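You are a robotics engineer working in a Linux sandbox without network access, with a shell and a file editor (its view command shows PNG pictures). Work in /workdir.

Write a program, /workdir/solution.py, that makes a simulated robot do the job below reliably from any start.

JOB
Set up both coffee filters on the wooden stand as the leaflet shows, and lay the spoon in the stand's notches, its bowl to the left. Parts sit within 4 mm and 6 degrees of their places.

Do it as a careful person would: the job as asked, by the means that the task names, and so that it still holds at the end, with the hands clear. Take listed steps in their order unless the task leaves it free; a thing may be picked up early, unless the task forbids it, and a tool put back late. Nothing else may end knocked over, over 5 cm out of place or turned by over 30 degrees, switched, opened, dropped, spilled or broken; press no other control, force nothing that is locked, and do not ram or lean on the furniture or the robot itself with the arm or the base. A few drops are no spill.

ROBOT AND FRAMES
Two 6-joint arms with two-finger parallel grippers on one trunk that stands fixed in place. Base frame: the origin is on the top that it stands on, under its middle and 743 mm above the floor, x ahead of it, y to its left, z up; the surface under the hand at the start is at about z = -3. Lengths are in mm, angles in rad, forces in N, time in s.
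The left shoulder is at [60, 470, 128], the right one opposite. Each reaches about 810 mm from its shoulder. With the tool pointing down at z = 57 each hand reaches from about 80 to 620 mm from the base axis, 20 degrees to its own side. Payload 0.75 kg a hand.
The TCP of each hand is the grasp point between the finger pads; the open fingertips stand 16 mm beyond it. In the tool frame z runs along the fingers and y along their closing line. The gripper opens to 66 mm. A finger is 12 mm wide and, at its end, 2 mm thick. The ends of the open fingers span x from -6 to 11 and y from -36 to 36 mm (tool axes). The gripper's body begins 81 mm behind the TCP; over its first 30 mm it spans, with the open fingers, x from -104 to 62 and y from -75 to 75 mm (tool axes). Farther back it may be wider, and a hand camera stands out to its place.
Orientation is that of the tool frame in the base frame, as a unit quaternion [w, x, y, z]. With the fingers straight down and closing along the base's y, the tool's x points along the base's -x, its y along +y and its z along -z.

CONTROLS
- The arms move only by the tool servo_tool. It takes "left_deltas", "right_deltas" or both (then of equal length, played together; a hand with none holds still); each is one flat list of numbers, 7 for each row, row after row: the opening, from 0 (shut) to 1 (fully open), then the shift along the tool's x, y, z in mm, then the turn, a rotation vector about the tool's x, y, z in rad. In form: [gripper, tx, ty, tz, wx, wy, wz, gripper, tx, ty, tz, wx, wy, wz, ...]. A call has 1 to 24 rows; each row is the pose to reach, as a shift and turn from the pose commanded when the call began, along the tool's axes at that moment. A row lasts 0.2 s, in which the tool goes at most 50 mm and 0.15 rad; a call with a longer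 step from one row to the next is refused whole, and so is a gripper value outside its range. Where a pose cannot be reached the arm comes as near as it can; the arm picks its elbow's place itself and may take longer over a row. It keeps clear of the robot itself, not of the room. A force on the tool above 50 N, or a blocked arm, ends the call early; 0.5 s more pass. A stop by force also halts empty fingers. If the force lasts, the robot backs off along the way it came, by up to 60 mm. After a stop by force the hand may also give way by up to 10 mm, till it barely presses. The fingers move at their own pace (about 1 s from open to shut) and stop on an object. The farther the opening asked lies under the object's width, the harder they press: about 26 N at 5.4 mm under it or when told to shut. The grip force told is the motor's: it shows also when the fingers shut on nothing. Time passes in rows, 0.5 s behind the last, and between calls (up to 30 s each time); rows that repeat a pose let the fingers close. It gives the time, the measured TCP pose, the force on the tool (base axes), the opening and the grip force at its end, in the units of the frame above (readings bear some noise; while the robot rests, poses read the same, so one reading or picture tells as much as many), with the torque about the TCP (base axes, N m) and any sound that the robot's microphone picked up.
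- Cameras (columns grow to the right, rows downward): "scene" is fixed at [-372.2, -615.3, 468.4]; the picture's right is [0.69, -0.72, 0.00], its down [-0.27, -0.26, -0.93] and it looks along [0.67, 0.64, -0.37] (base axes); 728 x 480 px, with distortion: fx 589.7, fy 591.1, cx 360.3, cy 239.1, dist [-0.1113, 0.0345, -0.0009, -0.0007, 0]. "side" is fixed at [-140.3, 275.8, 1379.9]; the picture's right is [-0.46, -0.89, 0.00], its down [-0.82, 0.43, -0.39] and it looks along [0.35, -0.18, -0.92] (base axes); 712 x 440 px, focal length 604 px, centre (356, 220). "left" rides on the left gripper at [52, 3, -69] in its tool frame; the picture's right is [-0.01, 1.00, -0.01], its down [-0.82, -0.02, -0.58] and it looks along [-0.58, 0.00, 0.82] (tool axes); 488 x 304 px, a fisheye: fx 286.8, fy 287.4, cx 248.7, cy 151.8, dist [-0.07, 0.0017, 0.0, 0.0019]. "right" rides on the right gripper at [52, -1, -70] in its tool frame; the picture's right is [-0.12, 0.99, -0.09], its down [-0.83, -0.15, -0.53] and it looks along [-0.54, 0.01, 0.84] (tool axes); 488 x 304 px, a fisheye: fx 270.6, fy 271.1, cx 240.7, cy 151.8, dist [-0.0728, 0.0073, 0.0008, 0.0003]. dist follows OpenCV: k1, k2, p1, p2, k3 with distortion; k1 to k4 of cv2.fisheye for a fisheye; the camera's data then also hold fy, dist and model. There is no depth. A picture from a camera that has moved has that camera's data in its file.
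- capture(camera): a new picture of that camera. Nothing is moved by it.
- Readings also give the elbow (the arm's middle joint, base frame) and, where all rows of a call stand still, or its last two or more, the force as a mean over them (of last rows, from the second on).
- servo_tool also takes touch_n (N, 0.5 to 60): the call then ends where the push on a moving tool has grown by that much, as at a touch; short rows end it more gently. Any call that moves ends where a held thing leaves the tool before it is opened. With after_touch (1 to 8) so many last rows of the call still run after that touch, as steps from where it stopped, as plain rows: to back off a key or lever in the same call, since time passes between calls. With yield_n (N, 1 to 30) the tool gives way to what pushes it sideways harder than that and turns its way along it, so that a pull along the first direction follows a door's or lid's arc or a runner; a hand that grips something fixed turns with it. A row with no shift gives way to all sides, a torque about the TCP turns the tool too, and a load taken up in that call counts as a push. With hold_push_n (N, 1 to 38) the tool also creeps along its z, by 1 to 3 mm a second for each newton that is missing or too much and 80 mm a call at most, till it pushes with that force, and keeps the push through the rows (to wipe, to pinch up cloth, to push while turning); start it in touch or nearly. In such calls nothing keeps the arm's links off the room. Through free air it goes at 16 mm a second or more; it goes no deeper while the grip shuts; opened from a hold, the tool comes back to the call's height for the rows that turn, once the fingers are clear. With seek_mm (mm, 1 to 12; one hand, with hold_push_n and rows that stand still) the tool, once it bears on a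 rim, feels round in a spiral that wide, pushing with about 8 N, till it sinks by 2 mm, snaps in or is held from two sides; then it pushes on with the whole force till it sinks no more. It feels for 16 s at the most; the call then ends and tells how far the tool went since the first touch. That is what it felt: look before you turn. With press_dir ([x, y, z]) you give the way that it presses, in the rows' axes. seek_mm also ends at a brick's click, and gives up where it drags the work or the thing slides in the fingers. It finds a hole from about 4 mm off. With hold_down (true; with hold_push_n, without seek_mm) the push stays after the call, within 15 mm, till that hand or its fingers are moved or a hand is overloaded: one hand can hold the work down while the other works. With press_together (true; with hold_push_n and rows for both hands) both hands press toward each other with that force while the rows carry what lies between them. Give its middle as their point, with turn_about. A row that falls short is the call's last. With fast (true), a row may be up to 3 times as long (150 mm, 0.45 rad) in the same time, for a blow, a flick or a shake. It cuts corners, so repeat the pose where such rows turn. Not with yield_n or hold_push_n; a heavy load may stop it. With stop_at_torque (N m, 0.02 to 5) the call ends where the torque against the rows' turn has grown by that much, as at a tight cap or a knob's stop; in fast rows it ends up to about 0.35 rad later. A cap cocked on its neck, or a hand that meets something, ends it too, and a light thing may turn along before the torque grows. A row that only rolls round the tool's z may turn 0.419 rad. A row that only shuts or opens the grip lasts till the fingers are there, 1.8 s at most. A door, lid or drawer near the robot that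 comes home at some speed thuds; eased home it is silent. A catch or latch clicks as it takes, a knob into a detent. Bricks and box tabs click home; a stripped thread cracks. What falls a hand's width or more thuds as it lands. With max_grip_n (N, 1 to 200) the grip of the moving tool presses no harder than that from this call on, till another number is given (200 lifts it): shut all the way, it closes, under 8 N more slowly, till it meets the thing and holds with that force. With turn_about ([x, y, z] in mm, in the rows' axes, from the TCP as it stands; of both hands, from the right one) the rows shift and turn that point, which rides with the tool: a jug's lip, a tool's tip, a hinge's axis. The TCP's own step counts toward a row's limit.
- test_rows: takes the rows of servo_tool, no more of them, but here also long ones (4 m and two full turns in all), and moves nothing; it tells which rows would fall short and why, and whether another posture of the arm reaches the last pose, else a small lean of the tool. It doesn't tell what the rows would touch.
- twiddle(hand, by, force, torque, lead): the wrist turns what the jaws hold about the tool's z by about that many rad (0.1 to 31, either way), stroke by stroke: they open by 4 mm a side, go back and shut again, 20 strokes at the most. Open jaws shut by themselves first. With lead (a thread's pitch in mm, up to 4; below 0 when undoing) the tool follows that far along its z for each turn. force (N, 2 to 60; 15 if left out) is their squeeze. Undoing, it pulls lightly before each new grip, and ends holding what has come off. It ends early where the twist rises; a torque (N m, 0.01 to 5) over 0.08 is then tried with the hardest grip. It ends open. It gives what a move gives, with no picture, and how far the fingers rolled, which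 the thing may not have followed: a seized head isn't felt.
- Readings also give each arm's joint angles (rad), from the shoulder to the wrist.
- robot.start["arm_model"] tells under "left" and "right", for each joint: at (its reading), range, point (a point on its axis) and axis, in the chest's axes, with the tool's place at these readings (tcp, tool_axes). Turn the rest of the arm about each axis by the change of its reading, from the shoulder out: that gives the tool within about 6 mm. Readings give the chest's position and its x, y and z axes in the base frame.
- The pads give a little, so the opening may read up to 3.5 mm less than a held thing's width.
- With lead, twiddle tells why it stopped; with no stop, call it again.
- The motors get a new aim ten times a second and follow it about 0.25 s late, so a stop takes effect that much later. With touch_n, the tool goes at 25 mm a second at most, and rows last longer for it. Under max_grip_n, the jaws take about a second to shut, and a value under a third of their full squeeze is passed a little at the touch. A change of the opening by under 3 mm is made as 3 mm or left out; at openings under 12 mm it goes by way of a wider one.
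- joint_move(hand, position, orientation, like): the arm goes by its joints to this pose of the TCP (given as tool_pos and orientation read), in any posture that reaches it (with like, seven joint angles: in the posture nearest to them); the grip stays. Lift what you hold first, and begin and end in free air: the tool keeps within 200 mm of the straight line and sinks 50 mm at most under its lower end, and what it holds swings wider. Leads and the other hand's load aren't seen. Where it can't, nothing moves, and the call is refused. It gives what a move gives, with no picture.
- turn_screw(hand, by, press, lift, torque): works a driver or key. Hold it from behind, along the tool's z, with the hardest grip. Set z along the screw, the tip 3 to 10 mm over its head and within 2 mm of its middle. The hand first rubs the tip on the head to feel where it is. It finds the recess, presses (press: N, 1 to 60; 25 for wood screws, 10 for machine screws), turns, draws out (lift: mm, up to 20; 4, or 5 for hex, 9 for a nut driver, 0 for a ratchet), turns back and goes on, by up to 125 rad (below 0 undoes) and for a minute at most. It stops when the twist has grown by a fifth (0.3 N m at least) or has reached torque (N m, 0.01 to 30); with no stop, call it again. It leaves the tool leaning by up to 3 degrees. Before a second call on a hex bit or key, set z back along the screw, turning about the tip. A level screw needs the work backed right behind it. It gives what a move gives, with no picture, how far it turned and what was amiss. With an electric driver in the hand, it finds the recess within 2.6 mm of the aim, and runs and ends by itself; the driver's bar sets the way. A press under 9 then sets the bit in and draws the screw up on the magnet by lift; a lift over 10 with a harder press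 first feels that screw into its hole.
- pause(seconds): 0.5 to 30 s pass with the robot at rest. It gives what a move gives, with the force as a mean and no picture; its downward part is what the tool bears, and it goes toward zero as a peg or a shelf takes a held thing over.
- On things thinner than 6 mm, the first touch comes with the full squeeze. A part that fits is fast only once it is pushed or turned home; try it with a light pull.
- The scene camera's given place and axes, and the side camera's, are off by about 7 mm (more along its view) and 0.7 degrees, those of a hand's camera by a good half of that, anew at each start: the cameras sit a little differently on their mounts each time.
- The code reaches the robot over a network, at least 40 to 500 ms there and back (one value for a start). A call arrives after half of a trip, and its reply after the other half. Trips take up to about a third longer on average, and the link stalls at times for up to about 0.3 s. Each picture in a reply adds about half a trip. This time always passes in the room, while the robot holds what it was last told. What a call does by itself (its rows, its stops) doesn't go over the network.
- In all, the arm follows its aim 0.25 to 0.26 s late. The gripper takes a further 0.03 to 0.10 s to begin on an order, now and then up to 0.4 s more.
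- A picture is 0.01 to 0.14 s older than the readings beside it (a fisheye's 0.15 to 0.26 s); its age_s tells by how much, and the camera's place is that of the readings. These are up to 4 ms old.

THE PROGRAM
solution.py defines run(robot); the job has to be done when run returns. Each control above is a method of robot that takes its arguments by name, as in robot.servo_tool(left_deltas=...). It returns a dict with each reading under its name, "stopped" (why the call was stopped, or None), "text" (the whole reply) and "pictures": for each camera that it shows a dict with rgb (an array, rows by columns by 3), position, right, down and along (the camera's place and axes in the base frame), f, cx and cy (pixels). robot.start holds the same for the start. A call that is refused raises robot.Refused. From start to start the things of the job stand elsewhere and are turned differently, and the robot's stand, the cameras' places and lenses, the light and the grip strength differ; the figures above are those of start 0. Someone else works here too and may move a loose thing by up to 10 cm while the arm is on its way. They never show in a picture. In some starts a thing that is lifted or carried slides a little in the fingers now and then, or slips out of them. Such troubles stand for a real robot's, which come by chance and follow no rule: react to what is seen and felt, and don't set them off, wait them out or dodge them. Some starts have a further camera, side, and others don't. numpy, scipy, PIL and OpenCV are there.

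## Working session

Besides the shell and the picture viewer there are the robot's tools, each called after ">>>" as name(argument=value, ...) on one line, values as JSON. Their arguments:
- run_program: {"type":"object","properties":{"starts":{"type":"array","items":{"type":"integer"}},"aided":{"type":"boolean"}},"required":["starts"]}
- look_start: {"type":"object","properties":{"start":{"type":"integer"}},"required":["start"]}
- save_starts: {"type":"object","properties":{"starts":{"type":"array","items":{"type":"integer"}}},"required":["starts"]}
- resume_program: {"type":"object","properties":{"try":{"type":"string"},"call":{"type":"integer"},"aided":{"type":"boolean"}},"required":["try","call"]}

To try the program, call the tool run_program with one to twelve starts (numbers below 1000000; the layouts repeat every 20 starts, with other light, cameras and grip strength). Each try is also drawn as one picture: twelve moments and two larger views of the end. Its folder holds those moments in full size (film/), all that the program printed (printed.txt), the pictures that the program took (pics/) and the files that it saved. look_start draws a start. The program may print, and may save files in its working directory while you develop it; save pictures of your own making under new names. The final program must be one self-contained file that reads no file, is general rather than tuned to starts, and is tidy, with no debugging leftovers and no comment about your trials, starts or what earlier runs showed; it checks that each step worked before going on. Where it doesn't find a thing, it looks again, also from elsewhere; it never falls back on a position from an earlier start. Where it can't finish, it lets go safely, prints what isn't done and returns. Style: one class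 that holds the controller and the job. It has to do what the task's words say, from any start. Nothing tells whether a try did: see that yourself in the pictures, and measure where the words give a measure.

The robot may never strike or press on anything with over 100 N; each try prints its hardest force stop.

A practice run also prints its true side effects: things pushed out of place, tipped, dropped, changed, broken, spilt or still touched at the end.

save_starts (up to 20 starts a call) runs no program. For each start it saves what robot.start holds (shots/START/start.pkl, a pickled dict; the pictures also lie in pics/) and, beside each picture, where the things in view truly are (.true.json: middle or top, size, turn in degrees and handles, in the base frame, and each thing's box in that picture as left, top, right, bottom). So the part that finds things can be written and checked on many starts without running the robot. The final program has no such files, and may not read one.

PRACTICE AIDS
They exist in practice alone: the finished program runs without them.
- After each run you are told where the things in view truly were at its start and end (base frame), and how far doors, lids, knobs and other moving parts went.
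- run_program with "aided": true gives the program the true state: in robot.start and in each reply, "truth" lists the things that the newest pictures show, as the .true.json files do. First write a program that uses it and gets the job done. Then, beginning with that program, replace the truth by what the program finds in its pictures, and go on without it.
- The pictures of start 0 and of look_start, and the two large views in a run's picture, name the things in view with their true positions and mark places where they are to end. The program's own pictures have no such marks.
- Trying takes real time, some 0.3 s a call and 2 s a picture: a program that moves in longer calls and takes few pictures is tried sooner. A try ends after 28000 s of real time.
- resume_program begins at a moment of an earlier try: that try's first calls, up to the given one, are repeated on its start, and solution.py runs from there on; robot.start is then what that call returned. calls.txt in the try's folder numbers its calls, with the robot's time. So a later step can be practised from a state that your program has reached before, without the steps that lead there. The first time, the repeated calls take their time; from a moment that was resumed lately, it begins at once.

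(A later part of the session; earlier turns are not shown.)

```bash
cd /workdir && cat src/10_head.py src/20_geo.py src/30_fit.py
```

```text
"""Set up two drip coffee filters and their spoon on the wooden stand.

The arms first photograph the table and calibrate themselves from those pictures.
Every thing is then found, grasped, set down and checked by fitting its known edges
to pictures of the hand cameras. Lengths are in mm, angles in rad, poses are 4 x 4.
"""
from contextlib import suppress
from functools import cache
from itertools import chain, combinations, permutations, product
from types import SimpleNamespace as Record

import cv2
import numpy as np
from numpy.linalg import inv, norm
from scipy import fft, ndimage, sparse
from scipy.sparse.csgraph import connected_components
from scipy.spatial.transform import Rotation

DEG = np.pi / 180
X, Y, Z = np.eye(3)

# The robot.
MOVING_JOINTS = [0, 1, 3, 4, 5, 6]
SHOULDER_JOINT = np.eye(6)[1]
JOINT_PLAY = np.array([0.12, 0.75, 0.5, 0.17, 0.27, 0.3]) * DEG  # lag by friction, each way
TOOL_DOWN = np.diag([-1.0, 1.0, -1.0, 1.0])
FINGERTIP = np.array([3.0, 0.0, 16.0])
# Cuts through a finger: z, x from, x to, and y from, y to counted from the pad's end.
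FINGER = np.array([[16, -1.8, 7.8, 0, 2.3], [6, -6.3, 9.7, 1.4, 7], [-4, -10.8, 11.6, 2.8, 11.7],
                   [-14, -15.3, 13.4, 4.2, 16.3], [-25, -20.2, 15.5, 5.8, 21.5],
                   [-31, -23, 18, 6, 24], [-38, -27, 23, 6.5, 26], [-46, -30, 27, 7, 28],
                   [-58, -26, 24, 7, 28], [-75, -24, 20, 7, 30]])
# The rest of the hand, as boxes in the tool's frame: rail, two cameras, wrist.
HAND = [((-32, 25), (-75, 75), (-99, -75)), ((30, 62), (-14, 14), (-92, -68)),
        ((-104, -32), (-25, 25), (-135, -95)), ((-35, 35), (-35, 35), (-230, -110))]
FULL_OPENING = 66.0
# Expected errors of an arm: joint zeros, base turn and shift, camera turn and shift.
ARM_SPREAD = np.r_[np.array([1.3, 0.2, 0.25, 3, 2.2, 2.5]) * DEG,
                   [0.15 * DEG] * 3, [1.6] * 3, [0.2 * DEG] * 3, [0.2] * 3]
VIEW_SPREAD = np.r_[[0.04 * DEG] * 3, [0.2] * 3]  # of one picture's camera pose
PIXEL = 1 / 280  # the angle that a pixel spans
# Survey poses: bearing, distance, height, twist and pitch, for the right arm, in degrees and mm.
SURVEY = [(55, 440, 260, -20, 0), (65, 440, 230, -60, 0), (65, 440, 250, -85, 15),
          (20, 380, 280, -60, -15), (20, 340, 280, -60, 12), (10, 340, 280, -60, 12),
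          (60, 220, 280, -30, 12), (35, 320, 220, 0, -15), (30, 220, 280, 30, 12),
          (0, 280, 280, 60, 12), (80, 220, 280, 120, 25), (60, 280, 280, 120, 25),
          (60, 340, 280, 90, 25), (60, 400, 280, 60, 0), (60, 280, 280, 60, 12), (45, 280, 280, 30, 12)]
PARKING = (0, 280, 280, 30, 0)

# The things, at their usual size.
RECESSES = np.array([[-56.0, 18, 10], [56, 18, 10]])
NOTCHES = np.array([25, -47, 17.5])
# The part of the table that is searched: its corner, the size of a cell and the cells each way.
MAP_CORNER, MAP_CELL, MAP_SIZE = np.array([-130.0, -640]), 2.0, (400, 640)
BOARD = 9.5  # thickness of the board under the stand
LIKE = 0.72  # least likeness at which a thing counts as found
FAINT = 0.48  # least likeness at which a thing counts as still being where it is expected
LEEWAY = 2.2, 3.5  # how far a part may lie aside: what is aimed for, and what is put up with
HOVER = 22.0  # how far over a thing free travel ends


# ---------------------------------------------------------------- poses and kinematics

def pose(turn=(0, 0, 0), shift=(0, 0, 0)):
    """Poses from rotation vectors and positions."""
    turn, shift = np.broadcast_arrays(np.asarray(turn, float), np.asarray(shift, float))
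    result = np.tile(np.eye(4), turn.shape[:-1] + (1, 1))
    matrices = Rotation.from_rotvec(turn.reshape(-1, 3).copy()).as_matrix()
    result[..., :3, :3] = matrices.reshape(turn.shape + (3,))
    result[..., :3, 3] = shift
    return result


def turn_of(poses):
    """Rotation vectors of poses."""
    vectors = Rotation.from_matrix(poses[..., :3, :3].reshape(-1, 3, 3)).as_rotvec()
    return vectors.reshape(poses.shape[:-2] + (3,))


def moved(poses, shift):
    """Poses shifted along the base's axes."""
    return pose(shift=shift) @ poses


def about(point, motion):
    """The motion, with its turn made about the point."""
    return pose(shift=point) @ motion @ pose(shift=-np.asarray(point))


def transform(poses, points):
    return points @ np.swapaxes(poses[..., :3, :3], -1, -2) + poses[..., None, :3, 3]


def unit(vectors):
    return vectors / np.maximum(norm(vectors, axis=-1, keepdims=True), 1e-12)


def wrap(angle):
    return (angle + np.pi) % (2 * np.pi) - np.pi


def bearing(vectors):
    return np.arctan2(vectors[..., 1], vectors[..., 0])


def tilt_of(frame):
    return np.arccos(np.clip(frame[2, 2], -1, 1))


def forward(arm, joints):
    """Tool poses of the nominal arm, and how they turn and shift with each joint."""
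    turns = pose(arm.axes * (joints - arm.at)[..., None])
    links = about(arm.points, turns)
    frame, axes, points = np.tile(np.eye(4), joints.shape[:-1] + (1, 1)), [], []
    for j in range(6):
        axes.append(frame[..., :3, :3] @ arm.axes[j])
        points.append(frame[..., :3, :3] @ arm.points[j] + frame[..., :3, 3])
        frame = frame @ links[..., j, :, :]
    tool, axes, points = frame @ arm.tool, np.stack(axes, -2), np.stack(points, -2)
    twists = np.concatenate([axes, np.cross(axes, tool[..., None, :3, 3] - points)], -1)
    return tool, np.swapaxes(twists, -1, -2)


def backward(arm, tools, guess):
    """Joint angles of the nominal arm for tool poses, and which of them were found."""
    joints = np.array(np.broadcast_to(guess, tools.shape[:-2] + (6,)))
    weight = np.array([200.0, 200, 200, 1, 1, 1])
    for _ in range(20):
        reached, jacobian = forward(arm, joints)
        error = weight * np.concatenate([turn_of(tools @ inv(reached)),
                                         (tools - reached)[..., :3, 3]], -1)
        found = np.abs(error).max(-1) < 0.02
        if found.all():
            break
        rows = np.swapaxes(jacobian, -1, -2) * weight
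        normal = rows @ np.swapaxes(rows, -1, -2) + 10 * np.eye(6)
        step = np.linalg.solve(normal, rows @ error[..., None])[..., 0]
        joints += step / np.maximum(1, 2 * np.abs(step).max(-1, keepdims=True))
    return joints, found


def base_error(arm):
    return about(arm.points[0], pose(arm.errors[6:9], arm.errors[9:12]))


def tool_at(arm, joints):
    """Where the tool truly is at these joint readings."""
    return base_error(arm) @ forward(arm, joints + arm.errors[:6])[0]


def place_of(arm, point):
    """Where a point of the tool is now."""
    return transform(tool_at(arm, arm.joints), point[None])[0]


def swing(arm, rise):
    """The step of the joints that raises the tool by the shoulder alone."""
    return SHOULDER_JOINT * rise / forward(arm, arm.joints)[1][5, 1]


def camera_on_tool(arm):
    return about(FINGERTIP, pose(arm.errors[12:15], arm.errors[15:])) @ arm.mount


def to_polar(arm, tools):
    """Tool poses as bearing and distance from the shoulder, height, twist and two leans."""
    outward = tools[..., :3, 3] - arm.points[1]
    level = tools @ TOOL_DOWN
    heading = np.arctan2(level[..., 1, 0] - level[..., 0, 1], level[..., 0, 0] + level[..., 1, 1])
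    lean = turn_of(pose(-heading[..., None] * Z) @ level)
    return np.stack([bearing(outward), norm(outward[..., :2], axis=-1), tools[..., 2, 3],
                     wrap(heading - bearing(outward)), lean[..., 0], lean[..., 1]], -1)


def from_polar(arm, polar):
    angle, distance, height, twist, roll, pitch = np.moveaxis(np.asarray(polar)[..., None], -2, 0)
    place = arm.points[1] * (X + Y) + distance * (np.cos(angle) * X + np.sin(angle) * Y) + height * Z
    return pose((angle + twist) * Z, place) @ pose(roll * X + pitch * Y) @ TOOL_DOWN


def joints_for(arm, tools):
    """Joint readings that truly bring the tool to these poses, and their room to the limits."""
    nominal = inv(base_error(arm)) @ tools
    polar = to_polar(arm, nominal)
    guess = np.tile([0, 0.2, 1.5, 0, 1.4, 0], tools.shape[:-2] + (1,))
    guess[..., 0], guess[..., 5] = -arm.side * polar[..., 0], arm.side * polar[..., 3]
    joints, found = backward(arm, nominal, guess)
    joints -= arm.errors[:6]
    room = np.minimum(joints - arm.limits[:, 0], arm.limits[:, 1] - joints).min(-1)
    return joints, np.where(found, room, -1.0)


def read_tool(reading, name):
    w, x, y, z = reading[name + "_orientation"]
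    return pose(Rotation.from_quat([x, y, z, w]).as_rotvec(), reading[name + "_tool_pos"])


def read_camera(picture):
    axes = np.transpose([picture["right"], picture["down"], picture["along"]])
    return pose(Rotation.from_matrix(axes).as_rotvec(), picture["position"])


def make_arm(start, name):
    model, chest = start["arm_model"][name], np.array(start["chest position"])
    at, limits, points, axes = (np.array(model[key], float)[MOVING_JOINTS]
                                for key in ("at", "range", "point", "axis"))
    limits += [0.05, -0.05]
    limits[[2, 4], 0] = 0.5, 0.3  # keep elbow and wrist bent
    limits[2, 1] = 2.73  # and the wrist off the shoulder
    turn = Rotation.from_matrix(np.transpose(model["tool_axes"])).as_rotvec()
    mount = inv(read_tool(start, name)) @ read_camera(start["pictures"][name])
    return Record(name=name, side=1 if name == "left" else -1, at=at, limits=limits,
                  points=points + chest, axes=unit(axes), tool=pose(turn, model["tcp"] + chest),
                  told_mount=mount, mount=mount,
                  errors=np.zeros(len(ARM_SPREAD)), joints=at.copy(), lead=np.zeros(6),
                  opening=FULL_OPENING, width=start[name + "_gripper_width"],
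                  load=None, hold=None, origin=None, view=None, window=None, parked=False, misses=[])


# ---------------------------------------------------------------- hand cameras

def distortion(lens, angle):
    return 1 + sum(k * angle ** (2 * n + 2) for n, k in enumerate(lens.dist))


def project(lens, camera, points):
    """Pixels of points, given in the same frame as the camera's pose."""
    local = (points - camera[:3, 3]) @ camera[:3, :3]
    angle = np.minimum(np.arctan2(norm(local[..., :2], axis=-1), local[..., 2]), 1.5)
    return unit(local[..., :2]) * (angle * distortion(lens, angle))[..., None] * lens.focal + lens.centre


def sight_lines(lens, pixels):
    """Unit vectors in the camera's frame through the pixels."""
    flat = (pixels - lens.centre) / lens.focal
    angle = radius = norm(flat, axis=-1, keepdims=True)
    for _ in range(8):
        angle = radius / distortion(lens, angle)
    return np.concatenate([unit(flat) * np.sin(angle), np.cos(angle)], -1)


def sample(image, pixels, mode=cv2.INTER_LINEAR):
    """The image at a two-dimensional array of pixels; zero outside."""
    return cv2.remap(image, pixels.astype(np.float32), None, mode)


def finger_corners(width):
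    """Corners of the cuts through both fingers, as finger x cut x corner x 3."""
    return np.array([[[(x, side * (width / 2 + 0.15 + y), z) for x in (x0, x1) for y in (y0, y1)]
                      for z, x0, x1, y0, y1 in FINGER] for side in (-1, 1)])


def free_pixels(view):
    """The part of a picture that the fingers and the lens's rim leave free."""
    rows, columns = view.tone.shape[:2]
    free = np.zeros((rows, columns), np.uint8)
    cv2.circle(free, (columns // 2, rows // 2), int(0.53 * columns), 1, -1)
    for finger in project(view.lens, camera_on_tool(view.arm), finger_corners(view.width)):
        for cuts in zip(finger, finger[1:]):
            cv2.fillConvexPoly(free, cv2.convexHull(np.vstack(cuts).round().astype(np.int32)), 0)
    return cv2.erode(free, np.ones((9, 9)), borderValue=0)


def edge_field(tone):
    """Each pixel's edge direction as a doubled angle, of length 1 on clear edges and 0 on none."""
    smooth = cv2.GaussianBlur(tone, (0, 0), 0.6)
    across, down = (cv2.Scharr(smooth, -1, *order, scale=1 / 32) for order in ((1, 0), (0, 1)))
    strength = (across ** 2 + down ** 2).sum(2) + 0.015 ** 2
    return np.dstack([(down ** 2 - across ** 2).sum(2), -2 * (across * down).sum(2)]) / strength[..., None]


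def doubled(directions):
    x, y = directions[..., 0], directions[..., 1]
    return np.stack([x * x - y * y, 2 * x * y], -1)


def make_view(arm, picture):
    lens = Record(focal=np.array([picture["f"], picture["fy"]]), dist=picture["dist"],
                  centre=np.array([picture["cx"], picture["cy"]]))
    view = Record(arm=arm, lens=lens, width=arm.width, hiders=[], rgb=picture["rgb"],
                  tone=np.sqrt(picture["rgb"].astype(np.float32) / 255),
                  joints=backward(arm, read_camera(picture) @ inv(arm.told_mount), arm.joints)[0])
    mask_view(view)
    place_view(view)
    return view


def mask_view(view):
    view.free = free_pixels(view)
    view.field = edge_field(view.tone) * view.free[..., None]


def place_view(view):
    view.tool = tool_at(view.arm, view.joints)
    view.camera = view.tool @ camera_on_tool(view.arm)


HEADINGS = pose(np.arange(0, 360, 15)[:, None] * DEG * Z)


# ---------------------------------------------------------------- shapes of the things
# A shape gives the edges that an eye sees, as rows of a point and a direction in the
# thing's own frame. That frame lies in the middle of the thing's underside.

def line(start, end, count, trim=0.1):
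    start, end = np.array(start, float), np.array(end, float)
    share = np.linspace(trim, 1 - trim, count)[:, None]
    return np.c_[start + share * (end - start), np.tile(unit(end - start), (count, 1))]


def ring(eye, radius, height, count=48, facing=0, outside=None, inside=None):
    """A level circle: all of it, its near or far half, or what shows past another circle."""
    angle = np.arange(count) * 2 * np.pi / count
    outward = np.c_[np.cos(angle), np.sin(angle), 0 * angle]
    points = radius * outward + height * Z
    sight = unit(eye - points)
    seen = facing * (sight * outward).sum(1) >= 0.02 * bool(facing)
    for other, sign in ((outside, 1), (inside, -1)):
        if other:
            passing = points + sight * (other[1] - height) / np.maximum(sight[:, 2:], 0.01)
            seen &= sign * (norm(passing[:, :2], axis=1) - other[0]) > 1
    return np.c_[points, np.cross(Z, outward)][seen]


def flanks(eye, low_radius, low, high_radius, high, count):
    """The two outlines of an upright cone."""
    radius = low_radius + (high_radius - low_radius) * (eye[2] - low) / (high - low)
    if radius > 0.8 * norm(eye[:2]):
        return np.zeros((0, 6))
    angles = bearing(eye) + np.array([-1, 1]) * np.arccos(radius / norm(eye[:2]))
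    return np.vstack([line(low_radius * way + low * Z, high_radius * way + high * Z, count, 0.15)
                      for way in np.c_[np.cos(angles), np.sin(angles), [0, 0]]])


def unhidden(eye, edges, boxes):
    sight = eye - edges[:, :3] + 1e-9
    seen = np.ones(len(edges), bool)
    for low, high in np.array(boxes, float):
        passing = np.stack([low + 0.15 - edges[:, :3], high - 0.15 - edges[:, :3]]) / sight
        seen &= passing.max(0).min(1) < np.maximum(passing.min(0).max(1), 0)
    return edges[seen]


def glass_shape(eye):
    return [ring(eye, 29, 72, 40), ring(eye, 26.8, 72, 40), ring(eye, 24, 0, facing=eye[2] > 0),
            flanks(eye, 24, 0, 29, 72, 10), ring(eye, 23.3, 22.7, 96, facing=eye[2] < 23),
            ring(eye, 22.1, 9, 32, facing=eye[2] > 9)]


def plate_shape(eye):
    return [ring(eye, 41, 7.5, 96, outside=(30, 19)), ring(eye, 30, 19, 28), ring(eye, 28.3, 19, 28),
            ring(eye, 30, 8.3, 28, facing=1), ring(eye, 28.3, 9, 28, inside=(28.3, 19))]


def cup_shape(eye):
    inside = [ring(eye, 24.9, 56), ring(eye, 24.6, 19, inside=(24.9, 56))] if eye[2] > 56 else []
    return [ring(eye, 27, 55.7, facing=eye[2] < 56), ring(eye, 26.5, 0, facing=eye[2] > 0),
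            flanks(eye, 26.5, 0, 26.5, 56, 10), *inside]


def disc_shape(eye):
    return [ring(eye, 22.55, 3, outside=(8, 25)), ring(eye, 5.2, 32, 24, facing=eye[2] < 32),
            ring(eye, 5.85, 20.4, 16, facing=1, outside=(4.6, 26)), flanks(eye, 6.1, 23, 6.1, 30, 3)]


def lid_shape(eye):
    return [ring(eye, 29.5, 8.8, 64, outside=(9, 21)), ring(eye, 7.75, 24, 20, facing=-1),
            ring(eye, 7.5, 12.7, 20, facing=1), flanks(eye, 7.75, 14, 7.75, 23, 3)]


def stand_shape(eye):
    edges = [line((-110, v, z), (110, v, z), 30, 0.02)
             for v, z in ((-65, 0), (-65, 10), (-22, 10), (-22, 16), (65, 16), (65, 0))]
    for u in (-110, 110):
        edges += [line((u, -65, 0), (u, 65, 0), 20), line((u, -65, 10), (u, -22, 10), 8),
                  line((u, -22, 16), (u, 65, 16), 14)]
    boxes = [((-110, -65, 0), (110, 65, 10)), ((-110, -22, 0), (110, 65, 16))]
    for u in (-4, 54):
        boxes += [((u - 5, near, 0), (u + 5, far, top))
                  for near, far, top in ((-59, -35, 17.5), (-59, -56, 23.5), (-38, -35, 23.5))]
        for side in (-1, 1):
            edges += [line((u + 5 * side, -59, 10), (u + 5 * side, -35, 10), 6)]
            edges += [line((u - 5, 12 * side - 47, z), (u + 5, 12 * side - 47, z), 3, 0.2)
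                      for z in (10, 23.5)]
    recesses = [circle + np.r_[middle, 0, 0, 0] for middle in RECESSES * (X + Y)
                for circle in (ring(eye - middle, 26, 16, 40), ring(eye - middle, 26, 10, 40, inside=(24.5, 16)))]
    return [unhidden(eye, np.vstack(edges), boxes), *recesses]


def bar_outline(eye, start, end, half, rounding, count):
    """The two long outlines of a square bar with rounded edges that runs along x."""
    edges = []
    for side in (-1, 1):
        corner = np.zeros(3)
        for _ in range(2):
            outward = side * unit(np.cross(X, eye - start - corner))
            corner = np.sign(outward) * (half - rounding) + rounding * outward
        edges.append(line(start + corner, end + corner, count, 0.07))
    return edges


def spoon_shape(eye):
    bowl = ring(eye, 1, 5.9, 28) * (15.3, 10.6, 1, 15.3, 10.6, 1)
    ends = [line((x, -3.5, z), (x, 3.5, z), 7, 0) for x, z in product((-39.4, 39.4), (0.4, 9.6))
            if z > 5 or unit(eye - x * X)[0] * np.sign(x) > 0.15]
    return [*bar_outline(eye, (-40, 0, 5), (40, 0, 5), 4.85, 1.3, 24), *ends,
            *bar_outline(eye, (-62, 0, 5.2), (-43, 0, 5.2), 1.3, 1.3, 6),
            np.c_[bowl[:, :3] - 79.7 * X, unit(bowl[:, 3:])]]


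def leaflet_shape(eye):
    return [line((side, 0, 0), (side, 0, 300), 40, 0.03) for side in (-210, 210)]


def finger_shape(eye):
    return [line(np.multiply(start, (1, side, 1)) - FINGERTIP, np.multiply(end, (1, side, 1)) - FINGERTIP,
                 count, 1.2 / count)
            for side in (-1, 1)
            for start, end, count in (((7.8, 35.4, 16), (15.5, 54.6, -25), 16),
                                      ((7.8, 33.15, 16), (-1.8, 33.15, 16), 5),
                                      ((-1.8, 33.15, 16), (-20.2, 38.95, -25), 16))]


def tube(inner, outer, low, high):
    return 0, 0, 0, 0, inner or -outer, outer, low, high


def block(x, y, half_length, half_width, low, high):
    rounding = min(4, half_length, half_width)
    return x, y, half_length - rounding, half_width - rounding, -rounding, rounding, low, high


def kind(name, shape, solids, lies=None, **traits):
    solids = np.array(solids, float)
    angles = (np.arange(12) + 0.5) * 30 * DEG
    hull = np.array([(*(solid[:2] + np.sign(way) * solid[2:4] + way * solid[5]), z) for solid in solids
                     for way in np.c_[np.cos(angles), np.sin(angles)] for z in solid[6:]])
    return Record(name=name, shape=shape, solids=solids, hull=hull, lies=lies, **traits)


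# middle: height of most edges; clarity: usual agreement of its edges with a picture;
# grip: where the fingertips hold it; width: how wide it is there; gape: opening to take it;
# rests: its height over the part beneath; sink: how deep it goes into that part;
# lies: its tilt in degrees once it has toppled.
STAND = kind("stand", stand_shape,
             [block(0, 0, 111, 66, 0, 10), block(0, 21.5, 111, 44, 0, 16),
              block(-4, -47, 5, 12, 0, 23.5), block(54, -47, 5, 12, 0, 23.5)],
             round=False, middle=10, clarity=0.78, grip=(-4, -47, 12), width=24, gape=34, sink=0)
GLASS = kind("glass", glass_shape, [tube(0, 26, 0, 25), tube(23.5, 27.5, 25, 50), tube(25.5, 29, 50, 72)],
             round=True, middle=45, clarity=0.57, grip=(0, 0, 58), width=56, gape=72, rests=0, sink=6, lies=86)
PLATE = kind("plate", plate_shape, [tube(0, 25, 0, 9), tube(0, 41, 6, 8.5), tube(28.3, 30, 8, 19)],
             round=True, middle=12, clarity=0.78, grip=(0, 29.2, 11.5), width=1.7, gape=24, rests=66, sink=6)
CUP = kind("cup", cup_shape, [tube(0, 26.5, 0, 19), tube(24.8, 27, 0, 56)],
           round=True, middle=45, clarity=0.73, grip=(0, 0, 42), width=53, gape=72, rests=9, sink=10, lies=90)
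DISC = kind("press disc", disc_shape, [tube(0, 22.5, 0, 2), tube(0, 3, 0, 19), tube(0, 6, 19, 32)],
            round=True, middle=5, clarity=0.79, grip=(0, 0, 24.5), width=12, gape=19, rests=19, sink=37, lies=119)
LID = kind("lid", lid_shape, [tube(0, 23, 0, 12), tube(0, 29.5, 6, 10), tube(0, 8, 12, 25)],
           round=True, middle=10, clarity=0.87, grip=(0, 0, 16), width=16, gape=36, rests=31, sink=6)
SPOON = kind("spoon", spoon_shape,
             [block(0, 0, 40, 5, 0, 10), block(-52, 0, 14, 2, 4, 8), block(-80, 0, 15, 10, 3, 8)],
             round=False, middle=5, clarity=0.75, grip=(-8, 0, 2.5), width=10, gape=28, sink=6)
GLASS_RIM = Record(shape=lambda eye: glass_shape(eye)[:2])
LEAFLET = kind("leaflet", leaflet_shape, [block(0, 60, 212, 66, -20, 310)])
SPOON_REST = kind("spoon rest", None, [block(0, 0, 45, 16, -13, -9), block(-29, 0, 5, 12, -13, 6),
                                       block(29, 0, 5, 12, -13, 6)])
ROOM = kind("table and wall", None, [block(0, 0, 1500, 1500, -100, -1), block(0, 300, 1500, 100, 0, 1000)])
TRUNK = kind("trunk", None, [tube(0, 66, -20, 60), tube(0, 48, 60, 110), tube(0, 32, 110, 700)])
SHOULDER = kind("shoulder", None, [block(-50, 0, 162, 110, -20, 0), tube(0, 106, 0, 16), tube(0, 80, 0, 180)])
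STACK = [GLASS, PLATE, CUP, DISC, LID]


def clearance(thing, points):
    """How far the points are from the thing; below zero inside it."""
    local = transform(inv(thing.frame), points)[..., None, :] / thing.scale
    solids = thing.kind.solids
    radius = norm(np.maximum(np.abs(local[..., :2] - solids[:, :2]) - solids[:, 2:4], 0), axis=-1)
    aside = np.maximum(solids[:, 4] - radius, radius - solids[:, 5])
    above = np.maximum(solids[:, 6] - local[..., 2], local[..., 2] - solids[:, 7])
    gaps = np.hypot(np.maximum(aside, 0), np.maximum(above, 0)) + np.minimum(np.maximum(aside, above), 0)
    return gaps.min(-1) * thing.scale


def gap_to(things, points):
    """How near each set of points comes to the things, up to 25 mm."""
    gaps = np.full(points.shape[:-1], 25.0)
    x, y, z = np.moveaxis(points, -1, 0).copy()
    for thing in things:
        hull = hull_of(thing)
        low, high = hull.min(0) - 27, hull.max(0) + 27
        near = (x > low[0]) & (x < high[0]) & (y > low[1]) & (y < high[1]) & (z < high[2])
        gaps[near] = np.minimum(gaps[near], clearance(thing, points[near]))
    return gaps.min(-1)


def hull_of(thing):
    return transform(thing.frame, thing.scale * thing.kind.hull)


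def is_toppled(thing):
    return tilt_of(thing.frame) > 55 * DEG


def middle_of(thing):
    return thing.frame[:3, 3] + thing.frame[:3, 2] * thing.kind.middle * thing.scale


def changed(record, **changes):
    return Record(**{**vars(record), **changes})


# ---------------------------------------------------------------- fitting shapes to pictures

def find_edges(tone, pixels, normals, reach):
    """How far along each normal the strongest edge lies, and its contrast."""
    steps = np.arange(-reach - 1, reach + 1.01, 0.25)
    track, along = pixels[:, None] + normals[:, None] * steps[:, None], normals[:, None, ::-1] * (1, -1)
    profile = sum(sample(tone, track + k * along, cv2.INTER_CUBIC) for k in (-1, 0, 1)) / 3
    slope = norm(profile[:, 6:] ** 2 - profile[:, :-6] ** 2, axis=2) / (2 * profile.mean((1, 2))[:, None] + 0.01)
    best = slope[:, 1:-1].argmax(1) + 1
    before, peak, after = (slope[np.arange(len(best)), best + k] for k in (-1, 0, 1))
    true_peak = (peak >= before) & (peak >= after)
    between = 0.125 * (before - after) / np.minimum(before - 2 * peak + after, -1e-9)
    return steps[best + 3] + between * true_peak, peak * true_peak


def drawn_edges(view, thing):
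    """The thing's edges that a view should show: points, pixels and normals in the picture."""
    eye = (inv(thing.frame) @ view.camera)[:3, 3] / thing.scale
    edges = np.vstack(thing.kind.shape(eye))
    points = transform(thing.frame, thing.scale * edges[:, :3])
    pixels, ahead = project(view.lens, view.camera,
                            np.stack([points, points + 0.1 * edges[:, 3:] @ thing.frame[:3, :3].T]))
    seen = sample(view.free, pixels[None], cv2.INTER_NEAREST)[0] > 0
    if view.hiders:
        sight = unit(view.camera[:3, 3] - points)[:, None] * np.arange(4, 130, 4)[:, None]
        seen &= gap_to(view.hiders, points[:, None] + sight) > 0.7
    return points[seen], pixels[seen], unit(ahead - pixels)[seen, ::-1] * (1, -1)


def fit(thing, views, spread, reaches, wobble=VIEW_SPREAD):
    """The thing, moved onto its edges in the views.

    spread tells how far it may turn, shift and grow; wobble how far each camera may be off.
    """
    start, thing = thing, Record(**vars(thing))
    change = np.zeros(7)
    for reach in reaches:
        normal, pull = np.diag(1 / np.square(spread)), -change / np.square(spread)
        for view in views:
            points, pixels, normals = drawn_edges(view, thing)
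            if len(points) < 12:
                continue
            offsets, contrast = find_edges(view.tone, pixels, normals, reach)
            weights = (np.minimum(contrast / 0.06, 1) / (1 + (3 * offsets / reach) ** 2) / max(0.5, reach / 3)) ** 2
            shifted = project(view.lens, view.camera, points[:, None] + 0.01 * np.eye(3))
            slopes = ((shifted - pixels[:, None]) * normals[:, None]).sum(2) / 0.01
            levers = points - thing.frame[:3, 3]
            rows = np.c_[np.cross(levers, slopes), slopes, (levers * slopes).sum(1),
                         np.cross(points - view.camera[:3, 3], slopes), slopes, offsets]
            sums = rows.T @ (rows * weights[:, None])
            sums -= sums[:, 7:13] @ np.linalg.solve(sums[7:13, 7:13] + np.diag(1 / wobble ** 2), sums[7:13])
            normal, pull = normal + sums[:7, :7], pull + sums[:7, 13]
        change += np.linalg.solve(normal, pull)
        thing.frame = about(start.frame[:3, 3], pose(change[:3], change[3:6])) @ start.frame
        thing.scale = start.scale * (1 + change[6])
    return thing
```

```bash
cd /workdir && cat src/35_find.py src/40_cal.py
```

```text
def agreement(thing, views, blur=0.0, motions=np.eye(4)[None]):
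    """How well the thing's edges, under each motion, run along edges of the views (1 at best)."""
    total, count = np.zeros(len(motions)), 0
    for view in views:
        points, _, normals = drawn_edges(view, thing)
        if len(points) < 12:
            continue
        every = 2 if blur else 1
        sigma = blur / PIXEL / norm(points.mean(0) - view.camera[:3, 3])
        field = cv2.GaussianBlur(view.field, (0, 0), sigma) if blur else view.field
        pixels = project(view.lens, view.camera, transform(motions, points[::every]))
        total += (sample(field, pixels) * -doubled(normals[::every])).sum((1, 2))
        count += pixels.shape[1]
    return total / max(count, 40)


def search(thing, views, spread, tries=200):
    """The best of many poses round the thing's, drawn ever closer to the better ones."""
    random, blur = np.random.default_rng(0), max(spread[3:6].max() / 3, 0.7)
    changes, best = np.zeros((1, 7)), thing
    for share in (1, 0.5, 0.3, 0.15):
        changes = np.r_[changes, random.choice(changes, tries) + share * spread * random.normal(size=(tries, 7))]
        rigid = about(middle_of(thing), pose(changes[:, :3], changes[:, 3:6])) @ thing.frame
        scales = thing.scale * (1 + changes[:, 6])
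        grown = rigid.copy()
        grown[:, :3, :3] *= (scales / best.scale)[:, None, None]
        order = np.argsort(-agreement(best, views, blur * share ** 0.5, grown @ inv(best.frame)))
        best, changes = changed(thing, frame=rigid[order[0]], scale=scales[order[0]]), changes[order[:12]]
    return best


def views_of(thing, views, count=7):
    """The views that show most of the thing, and from nearest."""
    worth = np.array([len(drawn_edges(view, thing)[0]) / norm(middle_of(thing) - view.camera[:3, 3]) ** 2
                      for view in views])
    return [views[n] for n in np.argsort(-worth)[:count] if worth[n] > 0]


# ---------------------------------------------------------------- finding things on the table

def level_field(views, height):
    """The edges on which the views agree at this height, as seen from above."""
    cells = [8 * np.arange(count // 8) + 3.5 for count in MAP_SIZE]
    flat = np.stack(np.meshgrid(*cells), -1) * MAP_CELL + MAP_CORNER
    points = np.dstack([flat, np.full(flat.shape[:2], height)])
    total, weights = 0, 0.3
    for view in views:
        sight = view.camera[:3, 3] - points
        pixels = cv2.resize(project(view.lens, view.camera, points).astype(np.float32), MAP_SIZE)
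        weight = unit(sight)[..., 2] ** 2 * np.minimum(1, 350 / norm(sight, axis=2))
        weight = cv2.resize(weight.astype(np.float32), MAP_SIZE) * sample(view.free, pixels)
        total, weights = total + edge_field(sample(view.tone, pixels)) * weight[..., None], weights + weight
    field = cv2.GaussianBlur(total / weights[..., None], (0, 0), 1)
    return fft.fft2(field[..., 0] + 1j * field[..., 1])


def likely_places(sort, levels, floors, scales, count):
    """Where the edges, seen from above, look most like a thing of this sort."""
    eyes = 300 * np.array([(0.5, 0.1, 1), (-0.1, 0.5, 1), (-0.5, -0.1, 1), (0.1, -0.5, 1)])
    edges = np.vstack([part for eye in eyes for part in sort.shape(eye)])
    versions = list(product([0] if sort.round else np.arange(0, 360, 6) * DEG, floors, scales))
    best, chosen = np.full(MAP_SIZE[::-1], -1.0), np.zeros(MAP_SIZE[::-1], int)
    for n, (yaw, floor, scale) in enumerate(versions):
        points = transform(pose(yaw * Z, floor * Z), scale * edges[:, :3])
        ways = doubled(transform(pose(yaw * Z), edges[:, 3:])) @ (1, 1j)
        cells, heights, spectrum = np.round(points / MAP_CELL).astype(int), 6 * np.round(points[:, 2] / 6), 0
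        for height in np.unique(heights[np.abs(ways) > 0.5]):
            pattern, here = np.zeros(best.shape, np.complex64), heights == height
            np.add.at(pattern, (cells[here, 1], cells[here, 0]), ways[here])
            spectrum = spectrum + levels(height) * fft.fft2(pattern).conj()
        score = fft.ifft2(spectrum).real / len(edges)
        chosen[score > best], best = n, np.maximum(best, score)
    peaks = np.argwhere(best == ndimage.maximum_filter(best, 15))
    places = []
    for row, column in sorted(peaks, key=lambda peak: -best[tuple(peak)])[:count]:
        yaw, floor, scale = versions[chosen[row, column]]
        frame = pose(yaw * Z, np.r_[MAP_CORNER + MAP_CELL * np.array([column, row]), floor])
        places.append(Record(kind=sort, frame=frame, scale=scale))
        places[-1].first = best[row, column]  #DEV
    return places


def doubt(tilt=0.0, yaw=0.0, aside=0.0, height=0.0, size=0.0):
    """How far a thing may be off, in degrees, mm and as a share of its size."""
    return np.array([tilt * DEG, tilt * DEG, yaw * DEG, aside, aside, height, size]) + 1e-6


def pin_down(guesses, views, spread):
    """The thing where the views show it near one of the guesses, with how like itself it looks."""
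    best, views = changed(guesses[0], likeness=0.0), views_of(guesses[0], views)
    for guess in guesses if views else ():
        found = fit(search(guess, views, spread), views, spread, (3, 2.5, 2, 1.5, 1.2))
        found.likeness = agreement(found, views)[0] / found.kind.clarity
        if found.kind is GLASS and len(views) > 1:  # without the rim, any circle would pass for the milk
            found.likeness = min(found.likeness, 2.6 * agreement(changed(found, kind=GLASS_RIM), views)[0])
        best = found if found.likeness > best.likeness else best
    if best.kind.round:
        best.frame = best.frame @ pose(turn_of(inv(best.frame) @ guesses[0].frame) * Z)
    return best


def tilts(thing, angle):
    """The thing as it stands, and leaning to six sides."""
    turns = [angle * DEG * (np.cos(way) * X + np.sin(way) * Y) for way in np.arange(6) * 60 * DEG]
    return [thing] + [changed(thing, frame=frame) for frame in about(middle_of(thing), pose(turns)) @ thing.frame]


def find_stand(views):
    levels = cache(lambda height: level_field(views, height))
    found = [pin_down([place, changed(place, frame=place.frame @ pose(np.pi * Z))], views, doubt(0, 2, 3, 4, 0.02))
             for place in likely_places(STAND, levels, [4], [0.95, 1, 1.05], 3)]
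    return max(found, key=lambda stand: stand.likeness)


def is_apart(thing, others):
    return all(norm((middle_of(thing) - middle_of(other))[:2]) > 35 for other in others)


def is_free(thing, fixtures):
    """Whether a part can lie there, unlike one that is printed on the leaflet."""
    return gap_to(fixtures, np.array([thing.frame[:3, 3], middle_of(thing)]) + 20 * Z) > 0


def find_parts(wanted, views, stand, known, fixtures):
    """What looks like the wanted sorts of parts, apart from the known things; the likeliest first."""
    def is_missing(sort, others):
        return sum(other.kind is sort for other in others) < sum(other is sort for other in wanted)

    levels = cache(lambda height: level_field(views, height))
    places, found = [], []
    for sort in (sort for sort in STACK + [SPOON] if is_missing(sort, [])):
        floors = stand.frame[2, 3] + np.array([-9, 0, 14] if sort.round else [0, 13])
        likely = likely_places(sort, levels, floors, [stand.scale], 16 if sort.round else 4)
        places += enumerate(place for place in likely if is_free(place, fixtures))
    # A glass's faint edges fit other round things too, so glasses are looked for last.
    for _, place in sorted(places, key=lambda entry: (entry[1].kind is GLASS, entry[0])):
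        sure = [part for part in found if part.likeness > 0.92]
        if is_apart(place, known + sure) and (is_missing(place.kind, sure) or place.kind is GLASS):
            found.append(pin_down(tilts(place, 17), views, doubt(5, 0, 4, 4)) if place.kind.round
                         else pin_down([place], views, doubt(2, 3, 3, 3)))
    return sorted((part for part in found if part.likeness > 0.55 and is_free(part, fixtures)),
                  key=lambda part: (part.likeness < LIKE, -part.likeness * (0.72 if part.kind is GLASS else 1)))


def find_toppled(sort, views, stand, known, fixtures):
    """What looks like a part of this sort lying on its side; the likeliest first."""
    lying = Record(kind=sort, frame=pose(sort.lies * DEG * X), scale=stand.scale)
    lowest = hull_of(lying)[:, 2].min() + BOARD / 2 - stand.frame[2, 3]
    frames = HEADINGS @ moved(lying.frame, -lowest * Z - hull_of(lying).mean(0) * Y)
    shifts, places = pose(shift=[(x, y, 0) for x, y in product(range(-24, 25, 8), repeat=2)]), []
    for patch in product(range(-20, 600, 56), range(-560, 561, 56), [0]):
        guesses = [changed(lying, frame=frame) for frame in moved(frames, patch)]
        near = views_of(guesses[0], views, 4)
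        scores = np.array([agreement(guess, near, 2.5, shifts) for guess in guesses]) * len(near)
        turn, shift = np.unravel_index(scores.argmax(), scores.shape)
        places.append(changed(lying, frame=shifts[shift] @ guesses[turn].frame, likeness=scores.max()))
    places = [place for place in places if is_apart(place, known) and is_free(place, fixtures)]
    find_toppled.info = places  #DEV
    found = [pin_down([place], views, doubt(4, 8, 5, 5))
             for place in sorted(places, key=lambda place: -place.likeness)[:12]]
    return sorted((part for part in found if part.likeness > 0.55), key=lambda part: -part.likeness)


def find_leaflet(views, points, stand):
    """The leaflet's face: the plane of the printed features, then its outline."""
    table = stand.frame[2, 3] - BOARD
    points = points[(points[:, 0] > stand.frame[0, 3] + 70) & (points[:, 2] > table + 15) & (points[:, 2] < 280)]
    rows = np.c_[np.ones(len(points)), points[:, 1], points[:, 2] - table]
    trios = np.random.default_rng(0).integers(len(points), size=(300, 3))
    planes = (np.linalg.pinv(rows[trios]) @ points[trios, :1])[..., 0]
    near = np.abs(planes[planes[:, 2] > 0.25] @ rows.T - points[:, 0]) < 4  # unlike the wall, it leans back
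    printed = near[near.sum(1).argmax()]
    plane = np.linalg.lstsq(rows[printed], points[printed, 0], rcond=None)[0]
    middle = np.percentile(points[printed, 1], [5, 95]).mean()
    along = unit(np.array([plane[1], 1, 0]))
    frame = pose(bearing(-along) * Z, (plane[0] + plane[1] * middle, middle, table)) @ pose(-np.arctan(plane[2]) * X)
    leaflet = Record(kind=LEAFLET, frame=frame, scale=1.0)
    shifts = pose(shift=np.arange(-80, 81, 2)[:, None] * along)
    return changed(leaflet, frame=shifts[agreement(leaflet, views, 2, shifts).argmax()] @ frame)


# ---------------------------------------------------------------- calibration

def fit_mount(arm, views):
    """Correct the camera's place on the hand by the outline of the open fingers."""
    tone = np.sqrt(np.mean([view.rgb for view in views], 0, np.float32) / 255)
    mean = Record(lens=views[0].lens, camera=arm.mount, tone=tone, hiders=[], free=np.ones(tone.shape[:2], np.uint8))
    fingers = Record(kind=Record(shape=finger_shape), frame=pose(shift=FINGERTIP), scale=1.0)
    fingers = fit(fingers, [mean], np.r_[[0.15 * DEG] * 3, 3, 3, 3, 1e-6],
                  (24, 20, 16, 12, 8, 6, 4, 3, 2, 2, 1.5, 1.5), VIEW_SPREAD / 100)
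    arm.mount = pose(shift=FINGERTIP) @ inv(fingers.frame) @ arm.mount
    for view in views:
        mask_view(view)
        place_view(view)
    arm.window = views[0]


def match_features(views):
    """Features seen in three views or more, as view, feature and sight line of each sighting."""
    sift = cv2.SIFT_create(contrastThreshold=0.02, enable_precise_upscale=True)
    rays, looks, pairs = [], [], []
    for view in views:
        marks, look = sift.detectAndCompute(cv2.cvtColor(view.rgb, cv2.COLOR_RGB2GRAY), view.free)
        look = np.ones((0, 128)) if look is None else look
        rays.append(sight_lines(view.lens, np.reshape([mark.pt for mark in marks], (-1, 2))))
        looks.append(np.sqrt(look / look.sum(1, keepdims=True)))
    first = np.cumsum([0] + [len(look) for look in looks])
    for i, j in combinations([n for n, look in enumerate(looks) if len(look) >= 12], 2):
        alike = looks[i] @ looks[j].T
        best, (second, nearest) = alike.argmax(1), 1 - np.partition(alike, -2)[:, -2:].T
        here = np.flatnonzero((nearest < 0.6 * second) & (alike.argmax(0)[best] == np.arange(len(best))))
        one, other = views[i].camera, views[j].camera
        skew = np.cross(rays[i][here] @ one[:3, :3].T, rays[j][best[here]] @ other[:3, :3].T)
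        here = here[np.abs(skew @ unit((one - other)[:3, 3])) < 0.15]
        if len(here) >= 12:
            flat = [ray[:, :2] / ray[:, 2:] for ray in (rays[i][here], rays[j][best[here]])]
            agree = cv2.findEssentialMat(*flat, np.eye(3), cv2.RANSAC, 0.999, PIXEL)[1]
            if agree is not None and agree.sum() >= 12:
                here = here[agree[:, 0] > 0]
                pairs.extend(zip(first[i] + here, first[j] + best[here]))
    links = sparse.coo_matrix((np.ones(len(pairs)), np.reshape(pairs, (-1, 2)).T), (first[-1],) * 2)
    feature = connected_components(links, directed=False)[1]
    keep = np.bincount(feature)[feature] >= 3
    return (np.repeat(np.arange(len(views)), np.diff(first))[keep],
            np.unique(feature[keep], return_inverse=True)[1], np.vstack(rays)[keep])


def camera_slopes(arms, views):
    """How each view's camera turns and shifts with each error of the arms."""
    slopes = np.zeros((len(views), 6, len(arms), len(ARM_SPREAD)))
    for a, arm in enumerate(arms):
        own = [n for n, view in enumerate(views) if view.arm is arm]
        joints = np.array([views[n].joints for n in own])
        cameras = tool_at(arm, joints) @ camera_on_tool(arm)
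        for k, step in enumerate(1e-5 * np.eye(len(ARM_SPREAD))):
            varied = Record(**{**vars(arm), "errors": arm.errors + step})
            after = tool_at(varied, joints) @ camera_on_tool(varied)
            slopes[own, :, a, k] = np.c_[turn_of(after @ inv(cameras)), (after - cameras)[:, :3, 3]] / 1e-5
    return slopes.reshape(6 * len(views), -1)


def block_rows(blocks, columns, count):
    """A sparse matrix with one block in each row of blocks."""
    shape = len(blocks) * blocks.shape[1], count * blocks.shape[2]
    return sparse.bsr_matrix((blocks, columns, np.arange(len(blocks) + 1)), shape).tocsr()


def calibrate(arms, views):
    """Find the arms' errors by bundle adjustment; give the room's points that were fixed well."""
    seen_in, feature, rays = match_features(views)
    count = feature.max() + 1
    gather = sparse.csr_matrix((np.ones(len(feature)), (feature, np.arange(len(feature)))))
    sideways = unit(np.cross(rays, Y))
    across = np.stack([sideways, np.cross(rays, sideways)], 1)
    spread = np.r_[np.tile(ARM_SPREAD, len(arms)), np.tile(VIEW_SPREAD, len(views))]
    errors = np.concatenate([arm.errors for arm in arms] + [np.zeros(6 * len(views))])
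    weights, distance = np.ones(len(rays)), np.full(len(rays), 400.0)
    for tolerance in np.maximum(0.6, 30 * 0.72 ** np.arange(24)):
        cameras = np.array([about(view.camera[:3, 3], pose(wobble[:3], wobble[3:])) @ view.camera
                            for view, wobble in zip(views, errors[-6 * len(views):].reshape(-1, 6))])
        eyes, planes = cameras[seen_in, :3, 3], across @ np.swapaxes(cameras[seen_in, :3, :3], 1, 2)
        ahead = np.cross(planes[:, 0], planes[:, 1])
        for _ in range(2):
            stiff = (np.swapaxes(planes, 1, 2) @ planes + 1e-5 * np.eye(3)) * (weights / distance ** 2)[:, None, None]
            total = (gather @ stiff.reshape(-1, 9)).reshape(-1, 3, 3)
            guesses = (stiff @ (eyes + distance[:, None] * ahead)[..., None])[..., 0]
            points = np.linalg.solve(total, (gather @ guesses)[..., None])[..., 0]
            sight = points[feature] - eyes
            distance = np.clip(norm(sight, axis=1), 120, 5000)
            misses = (planes @ unit(sight)[..., None])[..., 0] / PIXEL
            weights = (1 + (norm(misses, axis=1) / tolerance) ** 2) ** -1.5
        trust = np.sqrt(weights)[:, None] / max(0.35, tolerance / 3)
        by_point = (planes / PIXEL - misses[..., None] * unit(sight)[:, None]) * (trust / distance[:, None])[..., None]
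        by_camera = np.concatenate([np.cross(by_point, sight[:, None]), -by_point], 2)
        looseness = inv((gather @ (np.swapaxes(by_point, 1, 2) @ by_point).reshape(-1, 9)).reshape(-1, 3, 3) + 1e-6 * np.eye(3))
        rows = sparse.hstack([block_rows(by_camera, seen_in, len(views)), (misses * trust).reshape(-1, 1)]).tocsr()
        coupling = rows.T @ block_rows(by_point, feature, count)
        sums = (rows.T @ rows - coupling @ block_rows(looseness, np.arange(count), count) @ coupling.T).toarray()
        slopes = np.c_[camera_slopes(arms, views), np.eye(6 * len(views))]
        errors = errors - np.linalg.solve(slopes.T @ sums[:-1, :-1] @ slopes + np.diag(spread ** -2),
                                          slopes.T @ sums[:-1, -1] + errors / spread ** 2)
        for arm, found in zip(arms, errors[:-6 * len(views)].reshape(len(arms), -1)):
            arm.errors = found
        for view in views:
            place_view(view)
    calibrate.info = seen_in, norm(misses, axis=1), inv(slopes.T @ sums[:-1, :-1] @ slopes + np.diag(spread ** -2)), errors  #DEV
    return points[(np.trace(looseness, axis1=1, axis2=2) < 25) & (gather @ (weights > 0.3) >= 3)]
```

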